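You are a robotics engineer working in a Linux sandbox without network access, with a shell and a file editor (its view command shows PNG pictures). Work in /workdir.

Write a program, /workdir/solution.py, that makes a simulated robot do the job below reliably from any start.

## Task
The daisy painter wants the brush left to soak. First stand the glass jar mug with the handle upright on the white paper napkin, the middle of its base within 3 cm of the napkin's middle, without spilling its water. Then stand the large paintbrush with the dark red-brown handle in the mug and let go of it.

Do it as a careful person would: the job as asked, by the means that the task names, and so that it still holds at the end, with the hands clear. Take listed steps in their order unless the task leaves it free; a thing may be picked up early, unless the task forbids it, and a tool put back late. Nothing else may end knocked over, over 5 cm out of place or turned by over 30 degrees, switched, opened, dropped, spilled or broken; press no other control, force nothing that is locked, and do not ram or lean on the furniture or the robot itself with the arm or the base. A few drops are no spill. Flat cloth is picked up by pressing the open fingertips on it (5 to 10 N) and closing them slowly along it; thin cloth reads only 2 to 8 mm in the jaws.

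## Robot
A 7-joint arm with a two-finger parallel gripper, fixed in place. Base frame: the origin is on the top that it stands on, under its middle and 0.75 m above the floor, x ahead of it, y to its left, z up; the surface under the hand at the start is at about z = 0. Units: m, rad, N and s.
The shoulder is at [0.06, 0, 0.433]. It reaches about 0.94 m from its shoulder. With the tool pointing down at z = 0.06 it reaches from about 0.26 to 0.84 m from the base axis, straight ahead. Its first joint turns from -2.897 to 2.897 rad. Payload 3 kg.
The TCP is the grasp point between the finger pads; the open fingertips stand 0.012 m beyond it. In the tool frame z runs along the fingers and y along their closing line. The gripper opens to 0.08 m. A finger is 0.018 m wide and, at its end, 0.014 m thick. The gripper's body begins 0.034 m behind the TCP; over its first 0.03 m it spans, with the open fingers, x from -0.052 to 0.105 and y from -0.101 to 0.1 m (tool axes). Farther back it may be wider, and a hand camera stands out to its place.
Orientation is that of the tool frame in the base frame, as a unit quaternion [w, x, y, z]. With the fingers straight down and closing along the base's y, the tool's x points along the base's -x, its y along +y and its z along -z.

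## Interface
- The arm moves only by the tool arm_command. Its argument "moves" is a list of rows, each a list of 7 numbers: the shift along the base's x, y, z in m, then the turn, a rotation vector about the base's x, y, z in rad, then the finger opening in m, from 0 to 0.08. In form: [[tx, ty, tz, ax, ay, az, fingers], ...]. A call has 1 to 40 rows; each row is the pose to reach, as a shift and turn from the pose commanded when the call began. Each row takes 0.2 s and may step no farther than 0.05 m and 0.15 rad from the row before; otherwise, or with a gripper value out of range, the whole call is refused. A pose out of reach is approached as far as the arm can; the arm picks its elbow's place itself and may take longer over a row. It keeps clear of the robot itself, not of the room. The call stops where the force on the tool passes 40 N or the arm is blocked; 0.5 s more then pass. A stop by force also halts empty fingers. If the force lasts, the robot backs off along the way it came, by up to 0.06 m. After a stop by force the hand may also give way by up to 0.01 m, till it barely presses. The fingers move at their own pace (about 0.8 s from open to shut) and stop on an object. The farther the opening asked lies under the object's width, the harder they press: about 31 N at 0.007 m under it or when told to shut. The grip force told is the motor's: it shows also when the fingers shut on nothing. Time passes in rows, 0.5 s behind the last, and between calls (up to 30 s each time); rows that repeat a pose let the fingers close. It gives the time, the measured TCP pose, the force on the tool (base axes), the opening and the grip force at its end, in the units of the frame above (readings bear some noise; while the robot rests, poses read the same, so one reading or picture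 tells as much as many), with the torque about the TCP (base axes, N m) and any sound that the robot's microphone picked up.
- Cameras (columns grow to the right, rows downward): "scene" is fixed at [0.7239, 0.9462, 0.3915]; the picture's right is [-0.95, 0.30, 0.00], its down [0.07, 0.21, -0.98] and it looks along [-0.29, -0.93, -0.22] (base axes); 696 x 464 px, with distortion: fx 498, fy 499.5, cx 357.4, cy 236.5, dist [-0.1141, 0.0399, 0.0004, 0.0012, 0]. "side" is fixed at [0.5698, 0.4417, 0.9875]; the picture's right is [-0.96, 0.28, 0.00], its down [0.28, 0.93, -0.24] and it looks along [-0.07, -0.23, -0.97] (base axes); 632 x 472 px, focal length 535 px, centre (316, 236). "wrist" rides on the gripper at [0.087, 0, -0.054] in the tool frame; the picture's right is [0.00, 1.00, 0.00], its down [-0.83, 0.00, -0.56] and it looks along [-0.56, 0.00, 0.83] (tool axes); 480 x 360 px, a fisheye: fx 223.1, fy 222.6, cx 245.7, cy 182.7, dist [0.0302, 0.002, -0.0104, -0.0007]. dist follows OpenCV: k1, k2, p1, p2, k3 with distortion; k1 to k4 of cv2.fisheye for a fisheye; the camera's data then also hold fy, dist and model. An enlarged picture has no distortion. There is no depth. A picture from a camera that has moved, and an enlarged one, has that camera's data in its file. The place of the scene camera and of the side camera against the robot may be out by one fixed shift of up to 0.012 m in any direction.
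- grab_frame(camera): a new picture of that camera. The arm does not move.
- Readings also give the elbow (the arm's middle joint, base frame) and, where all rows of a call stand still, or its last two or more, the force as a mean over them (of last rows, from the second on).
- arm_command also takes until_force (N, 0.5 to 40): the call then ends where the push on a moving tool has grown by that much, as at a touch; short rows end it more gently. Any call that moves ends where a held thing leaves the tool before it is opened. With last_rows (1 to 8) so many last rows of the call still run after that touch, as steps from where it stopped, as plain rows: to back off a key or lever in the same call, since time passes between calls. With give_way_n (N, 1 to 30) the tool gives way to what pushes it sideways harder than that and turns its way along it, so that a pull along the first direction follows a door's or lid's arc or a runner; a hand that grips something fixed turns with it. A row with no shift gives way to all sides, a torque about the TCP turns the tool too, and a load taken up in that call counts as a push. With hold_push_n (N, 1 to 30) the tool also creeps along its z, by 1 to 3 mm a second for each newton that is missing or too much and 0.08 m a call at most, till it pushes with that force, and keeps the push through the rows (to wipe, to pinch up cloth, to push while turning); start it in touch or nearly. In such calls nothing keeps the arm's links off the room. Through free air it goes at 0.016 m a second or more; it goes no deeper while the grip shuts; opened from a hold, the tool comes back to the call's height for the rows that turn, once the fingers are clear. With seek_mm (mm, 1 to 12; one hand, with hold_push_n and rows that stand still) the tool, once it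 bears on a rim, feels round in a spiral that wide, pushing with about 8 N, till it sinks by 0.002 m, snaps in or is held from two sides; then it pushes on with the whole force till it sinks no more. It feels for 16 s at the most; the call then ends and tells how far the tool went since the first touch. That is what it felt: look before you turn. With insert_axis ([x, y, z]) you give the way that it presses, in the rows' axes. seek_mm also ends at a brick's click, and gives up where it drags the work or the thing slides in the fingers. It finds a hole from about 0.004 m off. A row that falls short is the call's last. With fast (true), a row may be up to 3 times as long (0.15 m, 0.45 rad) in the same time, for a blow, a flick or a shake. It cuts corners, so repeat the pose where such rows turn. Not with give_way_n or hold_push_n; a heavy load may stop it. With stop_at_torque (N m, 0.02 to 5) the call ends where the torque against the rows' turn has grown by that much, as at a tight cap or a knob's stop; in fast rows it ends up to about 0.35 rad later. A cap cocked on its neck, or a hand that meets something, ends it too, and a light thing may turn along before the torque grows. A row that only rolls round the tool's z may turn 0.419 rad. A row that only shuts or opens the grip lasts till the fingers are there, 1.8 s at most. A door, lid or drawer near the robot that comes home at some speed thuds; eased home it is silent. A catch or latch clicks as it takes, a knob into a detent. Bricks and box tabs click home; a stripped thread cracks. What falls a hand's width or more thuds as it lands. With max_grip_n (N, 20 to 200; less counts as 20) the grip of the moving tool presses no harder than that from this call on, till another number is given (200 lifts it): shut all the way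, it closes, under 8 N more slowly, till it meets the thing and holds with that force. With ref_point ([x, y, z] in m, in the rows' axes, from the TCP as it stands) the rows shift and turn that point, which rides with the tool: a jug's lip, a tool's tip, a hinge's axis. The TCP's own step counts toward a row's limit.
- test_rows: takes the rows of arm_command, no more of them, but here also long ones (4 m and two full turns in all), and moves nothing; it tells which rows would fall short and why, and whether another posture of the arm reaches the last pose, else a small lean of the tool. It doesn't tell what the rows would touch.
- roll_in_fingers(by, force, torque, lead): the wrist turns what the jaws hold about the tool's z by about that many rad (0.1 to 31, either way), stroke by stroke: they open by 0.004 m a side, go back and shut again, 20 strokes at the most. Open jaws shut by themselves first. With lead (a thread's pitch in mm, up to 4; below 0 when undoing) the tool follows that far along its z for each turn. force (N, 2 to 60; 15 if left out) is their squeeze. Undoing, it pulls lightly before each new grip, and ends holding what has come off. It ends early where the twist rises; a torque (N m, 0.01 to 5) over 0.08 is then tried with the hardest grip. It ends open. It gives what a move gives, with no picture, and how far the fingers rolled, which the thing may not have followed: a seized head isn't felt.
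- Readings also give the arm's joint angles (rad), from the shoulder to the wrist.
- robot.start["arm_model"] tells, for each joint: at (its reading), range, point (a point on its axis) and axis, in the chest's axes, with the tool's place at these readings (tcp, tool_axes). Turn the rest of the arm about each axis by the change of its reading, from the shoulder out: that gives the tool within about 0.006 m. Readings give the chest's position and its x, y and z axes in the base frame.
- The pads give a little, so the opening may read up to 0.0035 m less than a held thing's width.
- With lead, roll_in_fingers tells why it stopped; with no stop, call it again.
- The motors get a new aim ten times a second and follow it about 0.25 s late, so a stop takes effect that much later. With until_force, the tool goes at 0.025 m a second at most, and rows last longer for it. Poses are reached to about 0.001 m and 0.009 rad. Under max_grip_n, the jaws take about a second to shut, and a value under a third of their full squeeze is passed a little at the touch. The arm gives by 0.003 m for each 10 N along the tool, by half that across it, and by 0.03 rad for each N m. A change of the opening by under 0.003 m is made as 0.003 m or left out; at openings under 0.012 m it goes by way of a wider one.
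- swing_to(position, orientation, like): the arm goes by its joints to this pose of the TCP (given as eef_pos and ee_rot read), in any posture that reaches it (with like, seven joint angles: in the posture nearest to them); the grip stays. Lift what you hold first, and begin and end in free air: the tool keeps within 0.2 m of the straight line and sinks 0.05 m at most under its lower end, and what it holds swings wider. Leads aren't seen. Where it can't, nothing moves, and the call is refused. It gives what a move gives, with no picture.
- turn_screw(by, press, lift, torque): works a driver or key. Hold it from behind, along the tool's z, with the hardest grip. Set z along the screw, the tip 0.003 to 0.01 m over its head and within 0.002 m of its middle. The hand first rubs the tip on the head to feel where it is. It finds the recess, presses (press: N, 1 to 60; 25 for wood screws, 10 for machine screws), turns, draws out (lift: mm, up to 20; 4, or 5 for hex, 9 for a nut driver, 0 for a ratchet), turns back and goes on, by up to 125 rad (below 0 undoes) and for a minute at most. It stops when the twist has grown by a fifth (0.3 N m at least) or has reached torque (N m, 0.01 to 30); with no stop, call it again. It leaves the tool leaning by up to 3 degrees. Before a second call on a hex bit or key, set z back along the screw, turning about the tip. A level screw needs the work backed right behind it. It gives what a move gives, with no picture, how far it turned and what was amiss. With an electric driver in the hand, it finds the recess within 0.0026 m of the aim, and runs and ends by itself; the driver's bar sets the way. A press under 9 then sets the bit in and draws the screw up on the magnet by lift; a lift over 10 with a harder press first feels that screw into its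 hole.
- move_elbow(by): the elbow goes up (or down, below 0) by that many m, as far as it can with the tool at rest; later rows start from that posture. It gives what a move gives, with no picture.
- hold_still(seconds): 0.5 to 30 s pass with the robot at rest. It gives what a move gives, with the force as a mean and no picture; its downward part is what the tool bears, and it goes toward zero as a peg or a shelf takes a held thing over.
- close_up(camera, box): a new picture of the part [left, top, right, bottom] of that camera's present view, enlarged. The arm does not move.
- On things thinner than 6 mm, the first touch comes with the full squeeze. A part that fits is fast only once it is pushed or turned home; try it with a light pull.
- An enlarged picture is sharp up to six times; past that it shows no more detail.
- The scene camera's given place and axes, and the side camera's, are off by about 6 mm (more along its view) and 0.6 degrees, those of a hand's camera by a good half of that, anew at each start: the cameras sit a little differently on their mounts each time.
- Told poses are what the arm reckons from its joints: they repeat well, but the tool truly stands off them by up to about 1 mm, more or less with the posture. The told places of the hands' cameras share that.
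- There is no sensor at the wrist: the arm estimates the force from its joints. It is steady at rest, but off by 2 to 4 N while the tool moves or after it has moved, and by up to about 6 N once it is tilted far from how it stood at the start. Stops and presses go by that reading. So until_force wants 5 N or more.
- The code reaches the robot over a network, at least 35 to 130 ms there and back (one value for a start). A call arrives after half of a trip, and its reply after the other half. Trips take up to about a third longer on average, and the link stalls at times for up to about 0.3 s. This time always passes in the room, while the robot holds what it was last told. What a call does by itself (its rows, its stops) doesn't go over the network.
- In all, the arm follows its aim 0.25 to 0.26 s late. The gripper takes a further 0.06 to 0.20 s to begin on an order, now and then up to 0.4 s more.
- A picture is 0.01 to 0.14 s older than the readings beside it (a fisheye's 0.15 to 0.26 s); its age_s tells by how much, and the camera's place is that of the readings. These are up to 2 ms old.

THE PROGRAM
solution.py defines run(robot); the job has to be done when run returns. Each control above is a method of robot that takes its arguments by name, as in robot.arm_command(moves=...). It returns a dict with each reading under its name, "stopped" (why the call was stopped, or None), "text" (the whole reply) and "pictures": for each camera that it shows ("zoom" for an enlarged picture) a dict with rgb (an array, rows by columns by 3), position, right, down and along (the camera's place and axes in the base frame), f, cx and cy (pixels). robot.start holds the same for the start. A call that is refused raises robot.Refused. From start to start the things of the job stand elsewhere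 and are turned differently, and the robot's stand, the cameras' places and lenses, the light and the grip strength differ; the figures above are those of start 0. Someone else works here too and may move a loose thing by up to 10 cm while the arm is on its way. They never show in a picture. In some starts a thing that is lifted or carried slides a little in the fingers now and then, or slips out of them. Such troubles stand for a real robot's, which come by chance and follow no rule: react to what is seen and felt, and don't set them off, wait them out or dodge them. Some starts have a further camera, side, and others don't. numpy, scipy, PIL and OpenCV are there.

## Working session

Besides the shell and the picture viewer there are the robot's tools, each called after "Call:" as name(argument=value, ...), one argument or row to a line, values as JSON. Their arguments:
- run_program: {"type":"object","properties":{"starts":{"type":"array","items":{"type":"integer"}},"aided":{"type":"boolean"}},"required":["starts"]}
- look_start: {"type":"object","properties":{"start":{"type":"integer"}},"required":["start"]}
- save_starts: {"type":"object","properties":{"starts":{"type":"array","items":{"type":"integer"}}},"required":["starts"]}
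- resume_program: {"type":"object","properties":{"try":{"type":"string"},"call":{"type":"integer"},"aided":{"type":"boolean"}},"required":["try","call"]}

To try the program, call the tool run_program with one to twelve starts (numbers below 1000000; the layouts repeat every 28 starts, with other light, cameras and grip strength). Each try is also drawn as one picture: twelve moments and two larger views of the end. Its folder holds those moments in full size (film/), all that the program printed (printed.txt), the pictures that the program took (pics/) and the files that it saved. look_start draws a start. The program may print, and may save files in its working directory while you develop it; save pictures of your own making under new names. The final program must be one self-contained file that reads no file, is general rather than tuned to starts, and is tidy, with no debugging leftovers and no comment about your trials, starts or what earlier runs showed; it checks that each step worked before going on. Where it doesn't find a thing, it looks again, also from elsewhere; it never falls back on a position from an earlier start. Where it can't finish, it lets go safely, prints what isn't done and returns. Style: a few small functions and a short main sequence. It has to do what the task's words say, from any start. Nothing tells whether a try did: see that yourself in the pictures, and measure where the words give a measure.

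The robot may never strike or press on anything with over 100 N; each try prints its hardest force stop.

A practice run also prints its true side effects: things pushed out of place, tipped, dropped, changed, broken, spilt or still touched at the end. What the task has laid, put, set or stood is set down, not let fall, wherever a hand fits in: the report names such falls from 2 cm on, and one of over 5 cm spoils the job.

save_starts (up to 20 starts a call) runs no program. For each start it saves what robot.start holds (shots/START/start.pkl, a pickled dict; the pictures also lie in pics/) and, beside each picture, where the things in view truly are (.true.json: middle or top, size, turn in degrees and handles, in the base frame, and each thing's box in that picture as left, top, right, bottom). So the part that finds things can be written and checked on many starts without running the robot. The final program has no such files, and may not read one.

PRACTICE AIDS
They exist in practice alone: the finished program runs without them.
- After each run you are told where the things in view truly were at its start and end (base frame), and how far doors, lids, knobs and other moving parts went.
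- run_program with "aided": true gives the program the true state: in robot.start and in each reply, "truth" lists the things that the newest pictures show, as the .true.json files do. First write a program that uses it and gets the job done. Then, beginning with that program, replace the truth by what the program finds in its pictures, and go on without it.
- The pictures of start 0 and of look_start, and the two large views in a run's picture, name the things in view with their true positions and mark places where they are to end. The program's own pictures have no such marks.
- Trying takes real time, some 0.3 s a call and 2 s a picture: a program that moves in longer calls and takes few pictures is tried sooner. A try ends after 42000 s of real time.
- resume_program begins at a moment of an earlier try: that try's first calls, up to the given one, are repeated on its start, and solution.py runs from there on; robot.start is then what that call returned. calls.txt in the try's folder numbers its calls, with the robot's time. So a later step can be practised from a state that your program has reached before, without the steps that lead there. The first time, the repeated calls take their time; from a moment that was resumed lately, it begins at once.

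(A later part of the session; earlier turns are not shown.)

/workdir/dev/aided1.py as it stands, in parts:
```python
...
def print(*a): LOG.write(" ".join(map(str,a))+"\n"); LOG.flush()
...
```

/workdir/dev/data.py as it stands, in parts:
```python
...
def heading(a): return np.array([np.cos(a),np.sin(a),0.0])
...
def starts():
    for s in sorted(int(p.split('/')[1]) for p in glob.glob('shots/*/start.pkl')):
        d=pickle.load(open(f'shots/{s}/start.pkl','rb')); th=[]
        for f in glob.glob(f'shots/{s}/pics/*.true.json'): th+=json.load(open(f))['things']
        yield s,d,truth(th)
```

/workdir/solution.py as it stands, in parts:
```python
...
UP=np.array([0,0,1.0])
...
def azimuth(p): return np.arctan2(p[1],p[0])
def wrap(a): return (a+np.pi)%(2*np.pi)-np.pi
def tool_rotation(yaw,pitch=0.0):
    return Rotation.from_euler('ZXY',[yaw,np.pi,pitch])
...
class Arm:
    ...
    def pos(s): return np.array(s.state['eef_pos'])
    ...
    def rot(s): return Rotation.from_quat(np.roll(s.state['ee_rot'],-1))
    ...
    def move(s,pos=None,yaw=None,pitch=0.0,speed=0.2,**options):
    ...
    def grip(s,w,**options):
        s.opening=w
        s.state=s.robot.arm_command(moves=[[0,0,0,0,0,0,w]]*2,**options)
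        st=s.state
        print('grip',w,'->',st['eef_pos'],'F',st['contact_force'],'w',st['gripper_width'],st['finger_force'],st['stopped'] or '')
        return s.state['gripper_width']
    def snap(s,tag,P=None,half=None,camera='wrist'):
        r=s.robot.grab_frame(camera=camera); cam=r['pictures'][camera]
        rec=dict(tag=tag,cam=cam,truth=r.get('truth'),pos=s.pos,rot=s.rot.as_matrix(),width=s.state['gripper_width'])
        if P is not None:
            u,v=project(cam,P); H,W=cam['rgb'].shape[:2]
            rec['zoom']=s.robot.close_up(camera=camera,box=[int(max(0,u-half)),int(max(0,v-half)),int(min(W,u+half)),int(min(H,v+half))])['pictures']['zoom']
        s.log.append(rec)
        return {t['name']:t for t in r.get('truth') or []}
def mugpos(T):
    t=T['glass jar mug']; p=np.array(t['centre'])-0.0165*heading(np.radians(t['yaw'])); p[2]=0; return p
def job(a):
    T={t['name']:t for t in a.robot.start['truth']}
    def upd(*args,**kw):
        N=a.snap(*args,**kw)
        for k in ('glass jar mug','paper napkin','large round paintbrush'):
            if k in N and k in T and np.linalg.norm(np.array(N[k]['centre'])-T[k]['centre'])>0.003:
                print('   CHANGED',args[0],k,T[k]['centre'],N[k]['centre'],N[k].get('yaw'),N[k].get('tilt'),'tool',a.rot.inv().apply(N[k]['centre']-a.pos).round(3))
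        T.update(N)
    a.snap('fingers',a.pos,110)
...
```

```bash
cd /workdir && cat dev/per.py dev/data.py dev/show.py; cat start0/pics/000_wrist.json; nproc
```

```text
import sys; sys.path.insert(0,'dev')
from data import *
import cv2
from scipy import ndimage
UP=np.array([0,0,1.0])
def project(cam, points):
    x, y, z = np.moveaxis((points - cam["position"]) @ np.c_[cam["right"], cam["down"], cam["along"]], -1, 0)
    r = np.hypot(x, y) + 1e-9
    angle = np.arctan2(r, z)
    k = cam.get("dist", np.zeros(5))
    if cam.get("model") == "fisheye":
        radius = angle * np.polyval([k[3], k[2], k[1], k[0], 1], angle ** 2)
    else:
        radius = np.tan(np.minimum(angle, 1.4))
        radius = radius * np.polyval([k[4], k[1], k[0], 1], radius ** 2)
    pixel = np.stack([cam["f"] * radius * x / r + cam["cx"], cam.get("fy", cam["f"]) * radius * y / r + cam["cy"]], -1)
    return np.where((angle < 1.1)[..., None], pixel, -1e4)
def tones(rgb):
    l=np.log(rgb.astype(np.float32)+4)
    return np.stack([l[...,0]-l[...,1],l[...,1]-l[...,2],l[...,1]],-1)
def wood_tone(rgb):
    t=tones(cv2.blur(rgb,(5,5)))[::3,::3].reshape(-1,3)
    t=t[(t[:,0]>0.02)&(t[:,0]<0.4)&(t[:,1]>0.22)&(t[:,2]>3.5)]
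    c=np.median(t,0)
    for _ in range(5):
        c=np.median(t[np.abs((t-c)/[0.04,0.08,0.6]).max(1)<1],0)
    return c
def grid(c,half,res,ax=np.array([1.,0,0]),ay=np.array([0,1.,0])):
    s=np.arange(-half,half+res/2,res)
    return c+s[:,None,None]*ax+s[None,:,None]*ay
def sample(cam,img,P):
    uv=project(cam,P).astype(np.float32)
    return cv2.remap(img,uv[...,0],uv[...,1],cv2.INTER_LINEAR,borderValue=(np.nan,)*3)
import pickle,json,glob,numpy as np
def heading(a): return np.array([np.cos(a),np.sin(a),0.0])
def truth(things):
    T={t['name']:t for t in things or []}; o={}
    if 'glass jar mug' in T:
        t=T['glass jar mug']; o['mug']=np.array(t['centre'])-0.0165*heading(np.radians(t['yaw']))-[0,0,0.059]
    if 'paper napkin' in T: o['napkin']=np.array(T['paper napkin']['centre'])*[1,1,0]
    if 'large round paintbrush' in T:
        t=T['large round paintbrush']; o['brush']=np.array(t['centre']); o['bdir']=heading(np.radians(t['yaw'])); o['btilt']=t['tilt']
    return o
def starts():
    for s in sorted(int(p.split('/')[1]) for p in glob.glob('shots/*/start.pkl')):
        d=pickle.load(open(f'shots/{s}/start.pkl','rb')); th=[]
        for f in glob.glob(f'shots/{s}/pics/*.true.json'): th+=json.load(open(f))['things']
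        yield s,d,truth(th)
import sys,pickle,cv2,numpy as np,glob
run=sys.argv[1]; run=sorted(glob.glob('runs/*'))[int(run)] if run.startswith('-') else glob.glob(f'runs/{run}*')[0]
L=pickle.load(open(run+'/log.pkl','rb'))
cols=int(sys.argv[2]); ims=[]
for key in sys.argv[3:]:
    tag,_,z=key.partition(':')
    for r in L:
        if r['tag']==tag:
            im=(r['zoom'] if z else r['cam'])['rgb'][:,:,::-1].copy()
            s=min(480/im.shape[0],560/im.shape[1]); im=cv2.resize(im,None,fx=s,fy=s,interpolation=cv2.INTER_CUBIC)
            c=np.zeros((480,560,3),np.uint8); c[:im.shape[0],:im.shape[1]]=im[:480,:560]
            cv2.putText(c,key,(5,20),0,0.7,(0,255,255),2); ims.append(c)
while len(ims)%cols: ims.append(ims[0]*0)
cv2.imwrite('dev/m.png',np.vstack([np.hstack(ims[i:i+cols]) for i in range(0,len(ims),cols)]))
{"position": [0.3401, -0.0258, 0.3979], "right": [0.0005, 1.0, -0.0004], "down": [0.8286, -0.0002, 0.5598], "along": [0.5598, -0.0006, -0.8286], "f": 223.1, "cx": 245.7, "cy": 182.7, "fy": 222.6, "dist": [0.0302, 0.002, -0.0104, -0.0007], "model": "fisheye", "age_s": 0.182}2
```

View /workdir/start0/pics/000_side.png

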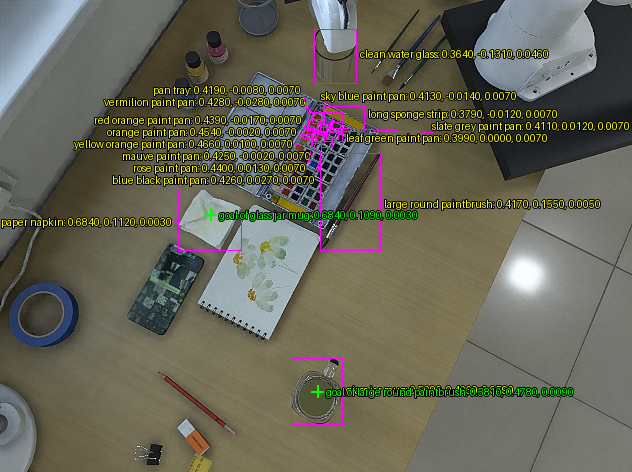

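```bash
cd /workdir && python3 dev/show.py 009_start3 4 napkin mughigh mug mugdown lifted carry placed placedhigh brush brushmid brushlow brushlow:z
```

```text
(no output)
```

View /workdir/dev/m.png

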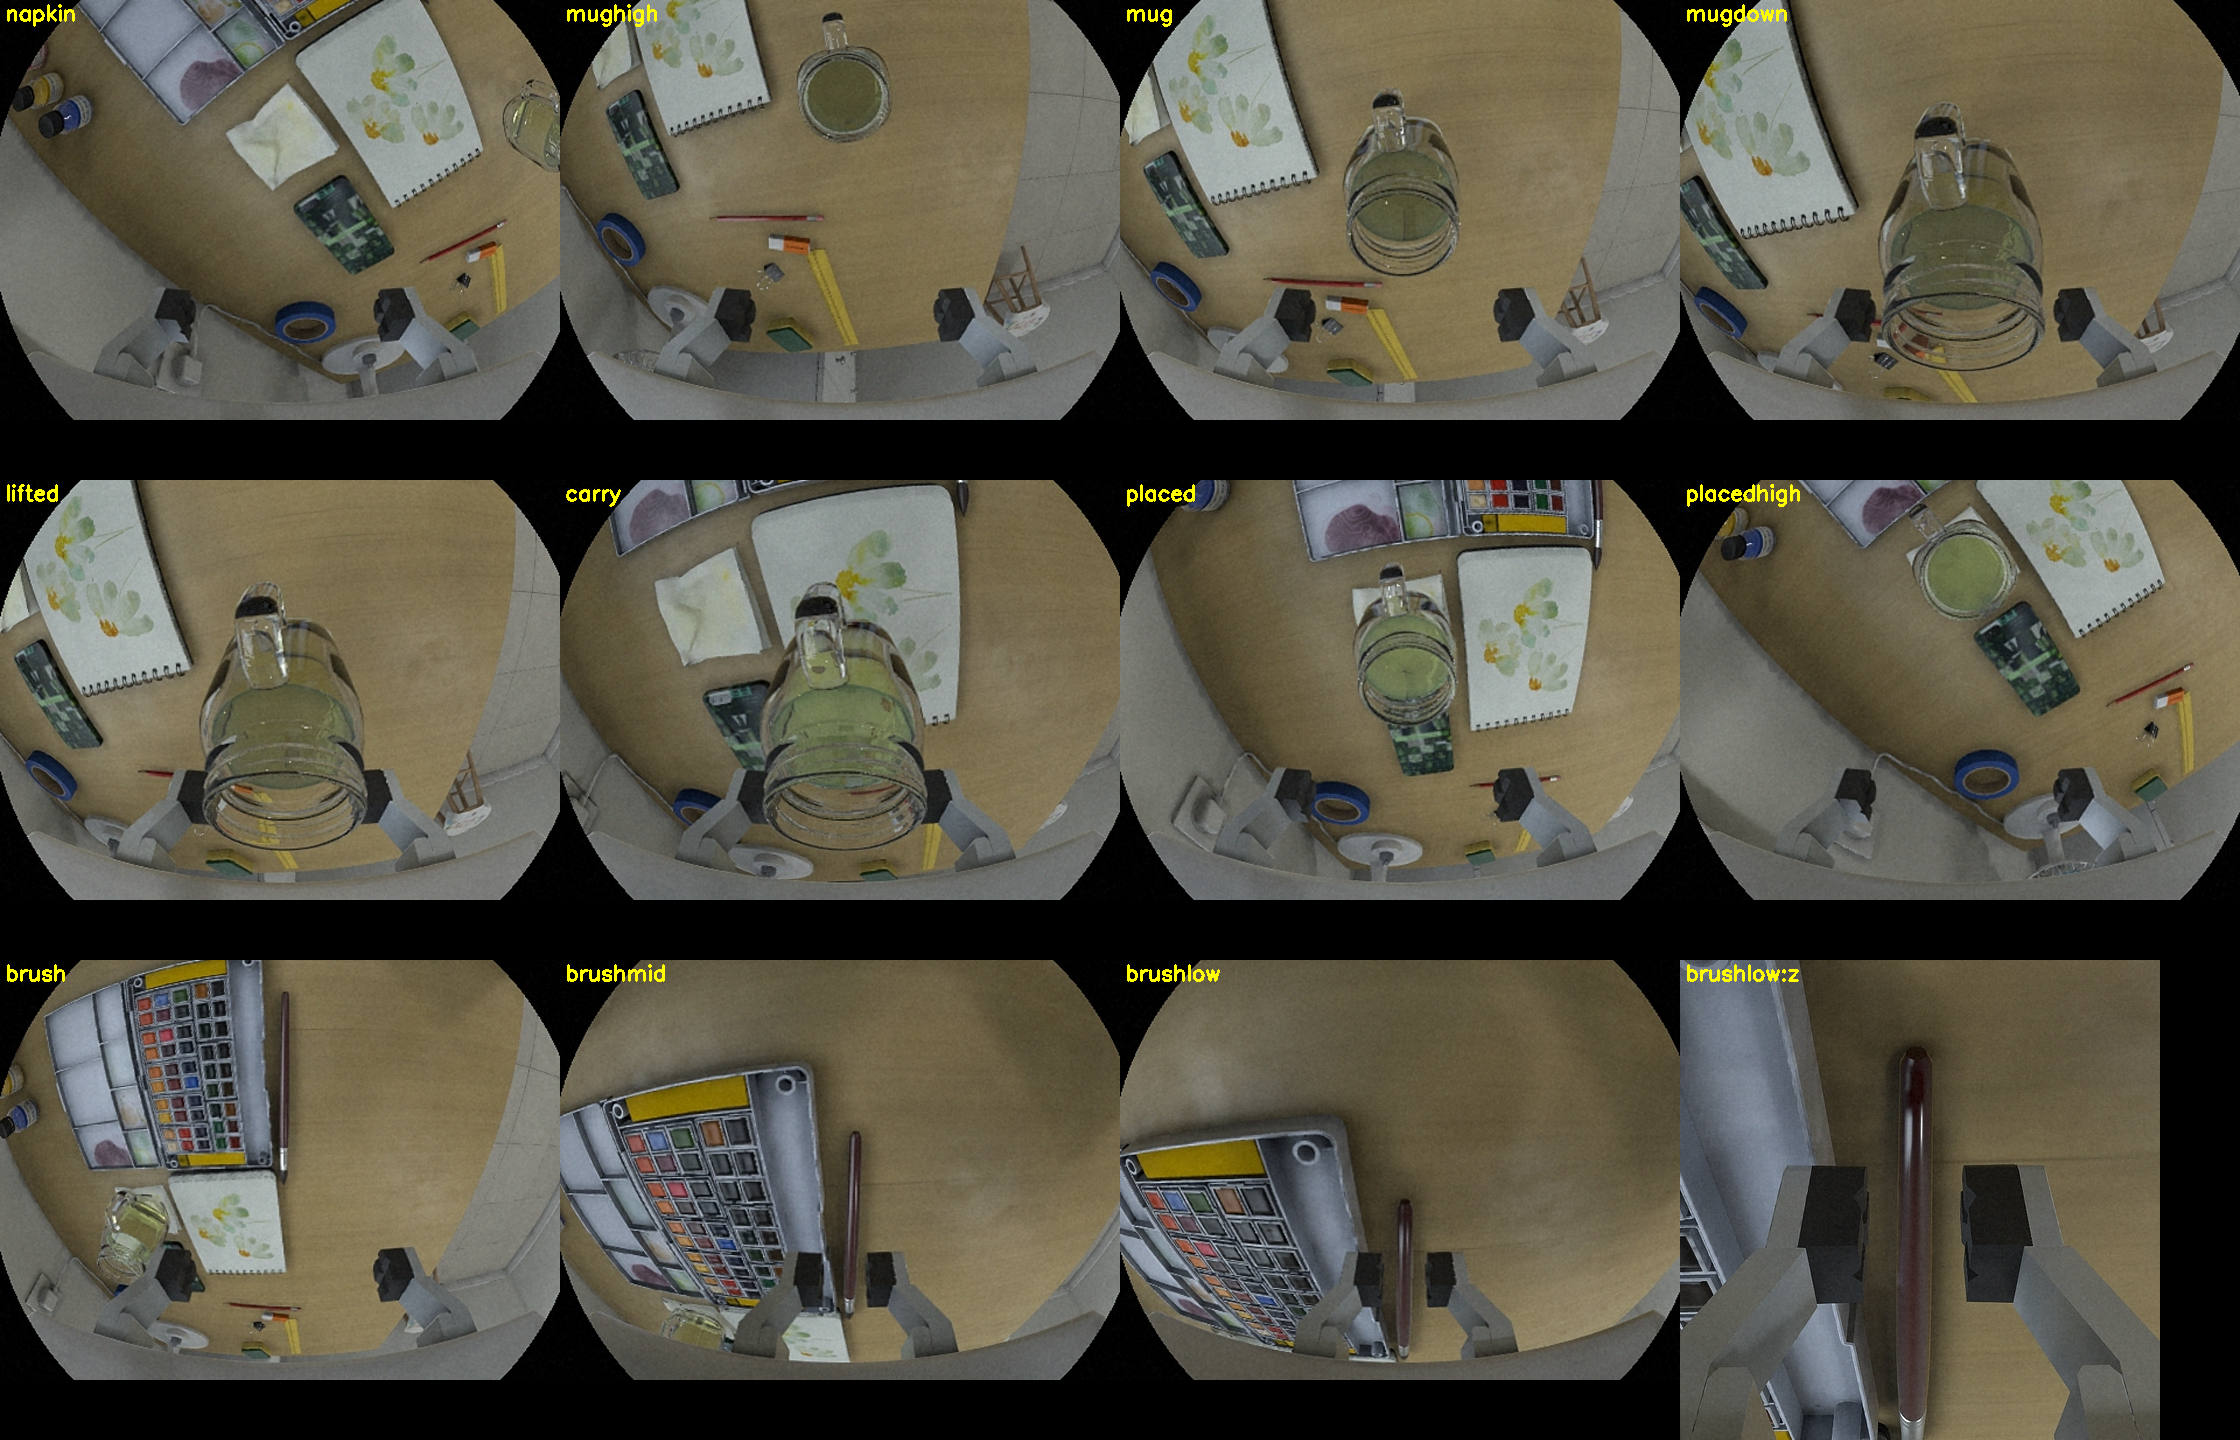

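```bash
cd /workdir && cat > dev/paths.py <<'E'
import sys; sys.path.insert(0,'dev')
from data import *
import cv2
im=np.full((700,1300,3),255,np.uint8); names={}
def px(p): return (int(650+p[0]*900),int(300-p[1]*900))
for s,d,t in starts():
    if s>=28: break
    ex=t['bdir']; ey=np.cross(ex,[0,0,1.]); F=lambda p: np.array([(p-t['napkin'])@ex,(p-t['napkin'])@ey])
    for f in glob.glob(f'shots/{s}/pics/*.true.json'):
        for th in json.load(open(f))['things']:
            if 'centre' in th and 'pan' not in th['name'] and 'mug' not in th['name']: names.setdefault(th['name'],[]).append([*F(np.array(th['centre'])),th['centre'][2],*th['size']])
    m,n=t['mug'],t['napkin']
    a=np.linspace(0,1,20); r=np.linalg.norm(m[:2])*(1-a)+np.linalg.norm(n[:2])*a; z=np.arctan2(m[1],m[0])*(1-a)+np.arctan2(n[1],n[0])*a
    cv2.polylines(im,[np.array([px(F(ri*heading(zi))) for ri,zi in zip(r,z)])],False,(255,0,0))
    cv2.circle(im,px(F(m)),34,(0,160,0)); cv2.putText(im,str(s),px(F(m)),0,0.5,(0,0,0)); cv2.circle(im,px(F(np.zeros(3))),10,(0,0,255),-1)
for k,v in names.items():
    v=np.array(v); print(k,len(v),v.mean(0).round(3),v[:,:2].std(0).round(3)); cv2.putText(im,k[:14],px(v.mean(0)),0,0.4,(0,0,255))
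cv2.imwrite('dev/m.png',im)
E
python3 dev/paths.py
```

```text
Traceback (most recent call last):
  File "/workdir/dev/paths.py", line 11, in <module>
    if 'centre' in th and 'pan' not in th['name'] and 'mug' not in th['name']: names.setdefault(th['name'],[]).append([*F(np.array(th['centre'])),th['centre'][2],*th['size']])
                                                                                                                                                                   ~~^^^^^^^^
KeyError: 'size'
```

View /workdir/dev/m.png

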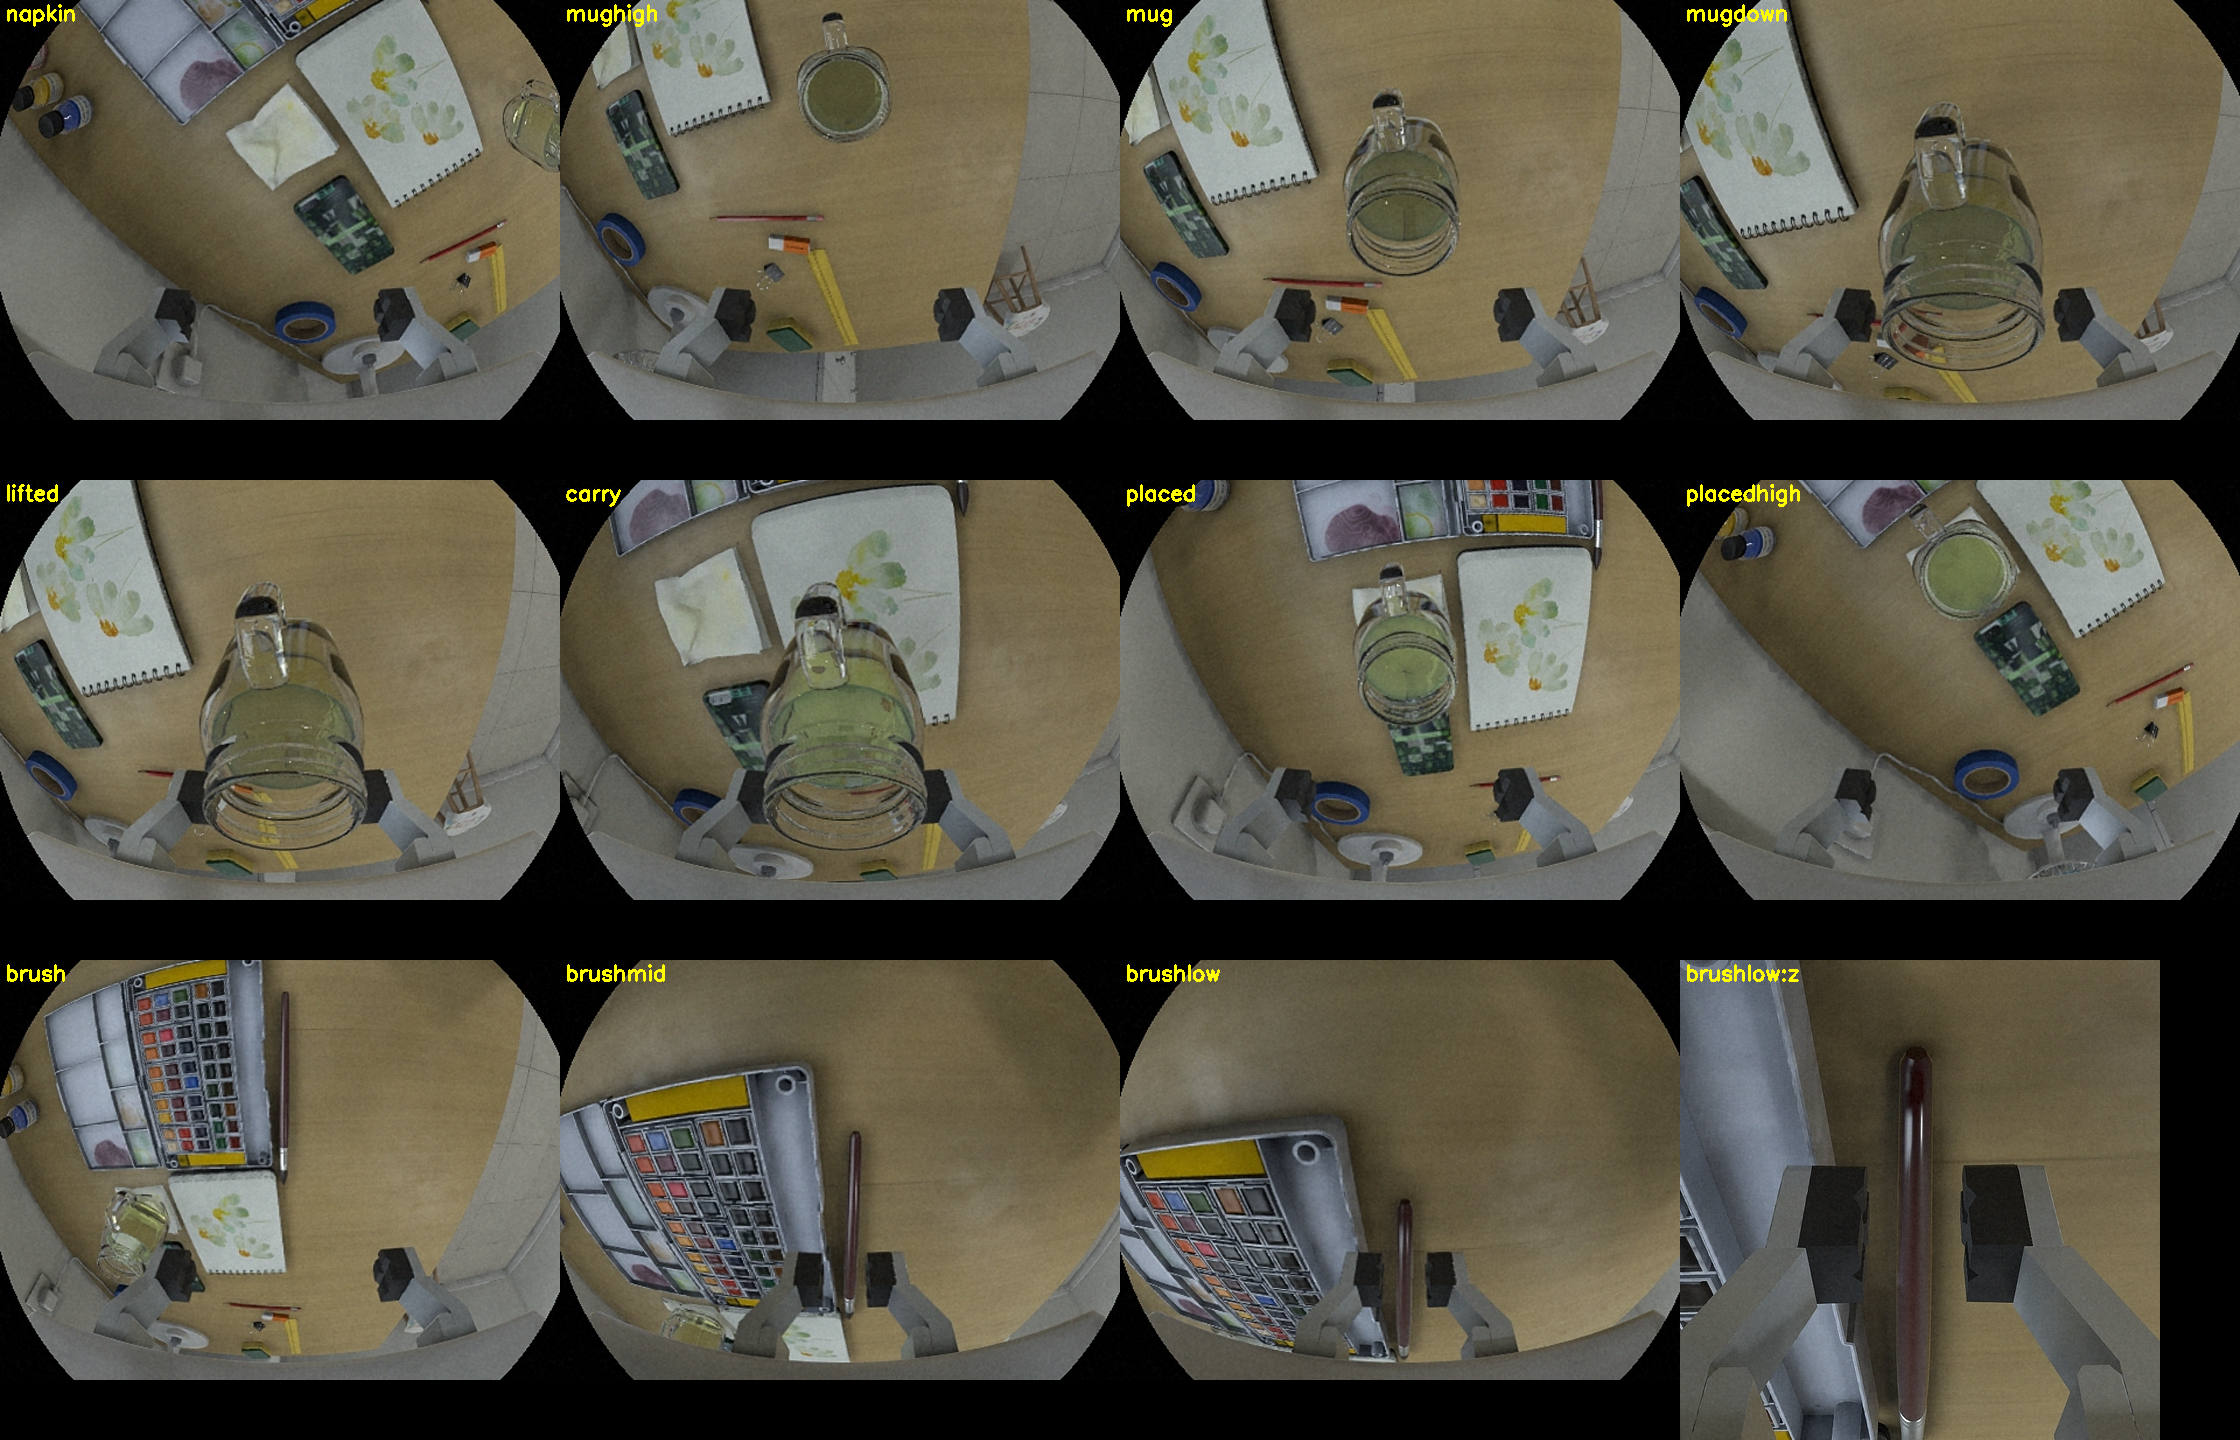

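```bash
cd /workdir && sed -i "s/,\*th\['size'\]\]/]/" dev/paths.py && python3 dev/paths.py && python3 -c "
import json,glob
print(json.load(open(glob.glob('shots/0/pics/*side*.true.json')[0]))['things'][:2])"
```

```text
paper napkin 84 [0.    0.    0.003] [0. 0.]
large round paintbrush 84 [-0.166 -0.213  0.005] [0.001 0.   ]
clean water glass 9 [-0.4   -0.041  0.046] [0. 0.]
long sponge strip 27 [-0.168 -0.127  0.007] [0.099 0.007]
water jug 3 [-0.537  0.024  0.073] [0. 0.]
water mister trigger 3 [-0.604  0.227  0.18 ] [0. 0.]
lid 9 [-0.225  0.173  0.063] [0.055 0.002]
brush pot 3 [-0.418  0.15   0.049] [0. 0.]
daisy painting 21 [ 0.038 -0.136  0.011] [0. 0.]
sketchbook 21 [ 0.035 -0.136  0.007] [0. 0.]
desk fan vanes 6 [0.509 0.11  0.265] [0. 0.]
phone 12 [ 0.152 -0.005  0.005] [0. 0.]
desk fan plug 6 [0.168 0.297 0.13 ] [0. 0.]
pencil 6 [ 0.292 -0.165  0.004] [0. 0.]
eraser 3 [ 0.341 -0.192  0.006] [0. 0.]
binder clip 3 [ 0.404 -0.137  0.005] [0. 0.]
short sponge piece 12 [-0.096 -0.088  0.007] [0. 0.]
[{'name': 'glass jar mug', 'centre': [0.569, 0.466, 0.059], 'size': [0.109, 0.076, 0.118], 'yaw': -135.0, 'tilt': 0, 'foot_top_z': [0.0, 0.118], 'box': [291, 358, 342, 424]}, {'name': 'paper napkin', 'centre': [0.684, 0.112, 0.003], 'corners': [[0.684, 0.048, 0.001], [0.745, 0.11, 0.007], [0.68, 0.175, 0.0], [0.622, 0.106, 0.0]], 'top_z': 0.015, 'own_corners': [[0.68, 0.175, 0.0], [0.68, 0.175, 0.001], [0.679, 0.17, 0.015], [0.685, 0.17, 0.012]], 'lies_open': 0.24, 'box': [178, 189, 241, 250]}]
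```

View /workdir/dev/m.png

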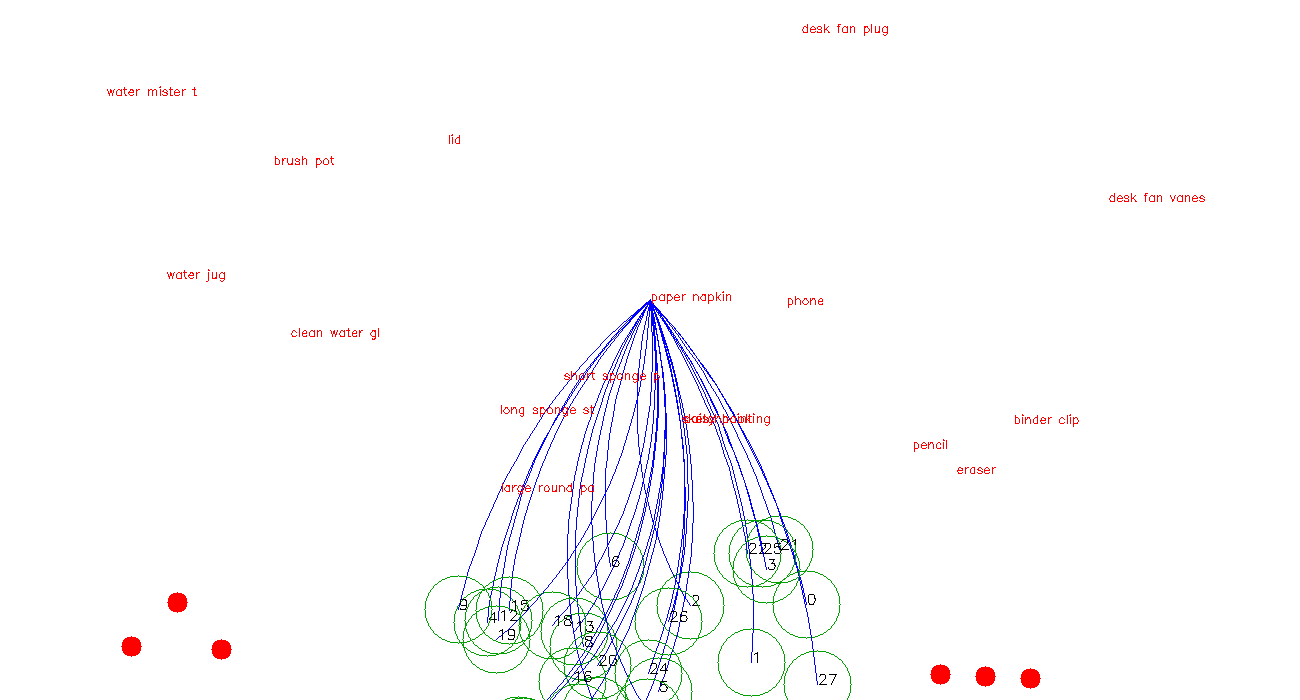

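```bash
cd /workdir && cp solution.py dev/aided2.py && python3 - <<'E'
src=open('dev/aided2.py').read()
head=src[:src.index('def job(a):')]
job='''
def look(a,P,h,r0=0.37):
    P=np.array(P)*[1,1,0]; P=P*max(1,r0/np.linalg.norm(P)); yaw=azimuth(P)-np.pi/2
    a.move(P+h*UP-tool_rotation(yaw,0.59).apply([0.087,0,-0.054]),yaw,0.59)
def job(a):
    rng=np.random.default_rng()
    J=lambda s: np.r_[rng.uniform(-s,s,2),0]
    T={t['name']:t for t in a.robot.start['truth']}
    def upd(*args,**kw):
        N=a.snap(*args,**kw)
        for k in ('glass jar mug','paper napkin','large round paintbrush'):
            if k in N and k in T and np.linalg.norm(np.array(N[k]['centre'])-T[k]['centre'])>0.003:
                print('   CHANGED',args[0],k,T[k]['centre'],N[k]['centre'],N[k].get('yaw'),N[k].get('tilt'),'tool',a.rot.inv().apply(N[k]['centre']-a.pos).round(3))
        T.update(N)
    a.move(a.pos*[1,1,0]+0.43*UP)
    for az in (-0.4,0.2,0.8,1.4):
        look(a,0.45*heading(az),0.52); upd('sweep')
    nap=np.array(T['paper napkin']['centre'])*[1,1,0]
    look(a,nap+J(0.02),0.28); upd('napkin')
    for k in range(3):
        nap=np.array(T['paper napkin']['centre'])*[1,1,0]
        for i in range(3):
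            m=mugpos(T)
            look(a,m+J(0.015),0.28); upd('mughigh')
            yaw=azimuth(nap-m)+np.pi/2
            if abs(wrap(yaw-azimuth(m)-np.pi-0.79))>np.pi/2: yaw+=np.pi
            a.move(m+0.19*UP,yaw)
            a.move(m+0.15*UP,yaw); upd('mug')
            if np.linalg.norm(mugpos(T)-m)<0.002: break
        a.move(m+0.111*UP,until_force=8); upd('mugdown')
        a.grip(0.0)
        d=(nap-m)/np.linalg.norm(nap-m)
        ok=a.move(m+0.143*UP,speed=0.05) and a.move(nap-0.12*d+0.143*UP,speed=0.1)
        upd('carry')
        nap=np.array(T['paper napkin']['centre'])*[1,1,0]
        if ok and a.move(nap+0.143*UP,speed=0.1): break
        a.move(a.pos+0.05*UP); a.grip(0.08)
    a.move(nap+0.104*UP,speed=0.05,until_force=8)
    a.grip(0.08)
    a.move(nap+0.2*UP)
    look(a,nap+J(0.005),0.28); upd('placed')
    def brush():
        t=T['large round paintbrush']; c=np.array(t['centre'])*[1,1,0]; d=heading(np.radians(t['yaw'])); return c-0.1125*d,d,azimuth(-d)
    e,d,yaw=brush()
    look(a,e+0.11*d+J(0.02),0.28); upd('brush')
    a.grip(0.018)
    for i in range(3):
        e,d,yaw=brush(); g=e+0.015*d
        lean=0.25 if np.linalg.norm(g)<0.33 else 0.0
        a.move(g*max(1,0.37/np.linalg.norm(g))+0.19*UP,yaw,lean)
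        a.move(g*max(1,0.37/np.linalg.norm(g))+0.08*UP,yaw,lean)
        a.move(g+0.035*UP,yaw,lean); upd('brushlow',a.pos+0.02*a.rot.apply([1,0,0]),80)
        if np.linalg.norm(brush()[0]-e)<0.002: break
    n=np.cross(UP,d)
    for off in (0.0053,0.0066,0.004,0.008):
        a.move(g+off*n+0.033*UP,yaw,lean)
        a.move(g+off*n+0.0135*UP,yaw,lean,speed=0.05,until_force=7)
        if a.pos[2]<0.0155: break
    a.grip(0.0)
    a.move(a.pos+0.022*n+0.0005*UP,yaw,lean,speed=0.05); a.grip(0.02)
    a.move(a.pos+0.03*UP,yaw,lean); upd('swung')
    for k in range(3):
        e,d,yaw=brush(); g=e+0.07*d
        a.move(g+0.04*UP,yaw); upd('brushlow2')
        a.move(g+0.0128*UP,yaw,speed=0.05,until_force=7)
        a.grip(0.0); upd('held0')
        m=mugpos(T); yaw2=azimuth(m)+np.pi+2.36
        ok=a.move(a.pos+0.05*UP,yaw,speed=0.05) and a.move(g*max(1,0.38/np.linalg.norm(g))+0.1*UP,yaw) and a.move(a.pos*[1,1,0]+0.25*UP,yaw)
        upd('held')
        yaw=yaw2
        ok=ok and a.move(m+0.25*UP,yaw) and a.move(m+0.36*UP,yaw,0.6)
        upd('tilt')
        tip=np.array([-0.155,0,0.008])
        def tipto(P,pitch,**kw): return a.move(P-tool_rotation(yaw,pitch).apply(tip),yaw,pitch,**kw)
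        if ok and tipto(m+0.15*UP,1.4): break
        a.grip(0.02); e,d,yaw=brush(); look(a,e+0.11*d,0.28); upd('brush'); a.move((e+0.07*d)*max(1,0.38/np.linalg.norm(e+0.07*d))+0.12*UP,yaw)
    upd('aim')
    tipto(m+0.016*UP-0.018*heading(yaw),1.4,speed=0.08,until_force=8); upd('in')
    tipto(m+0.016*UP-0.02*heading(yaw),1.25,speed=0.08,until_force=8)
    a.grip(0.05); upd('rel')
    a.move(a.pos-0.08*a.rot.apply([0,0,1])+0.03*UP,yaw,1.25); upd('back')
    a.move(a.pos*[1,1,0]+0.34*UP,yaw,0.9); upd('back2')
def run(robot):
    a=Arm(robot)
    try: job(a)
    finally: pickle.dump(a.log,open('log.pkl','wb'))
'''
open('solution.py','w').write(head+job); open('dev/aided3.py','w').write(head+job)
E
```

```text
(no output)
```

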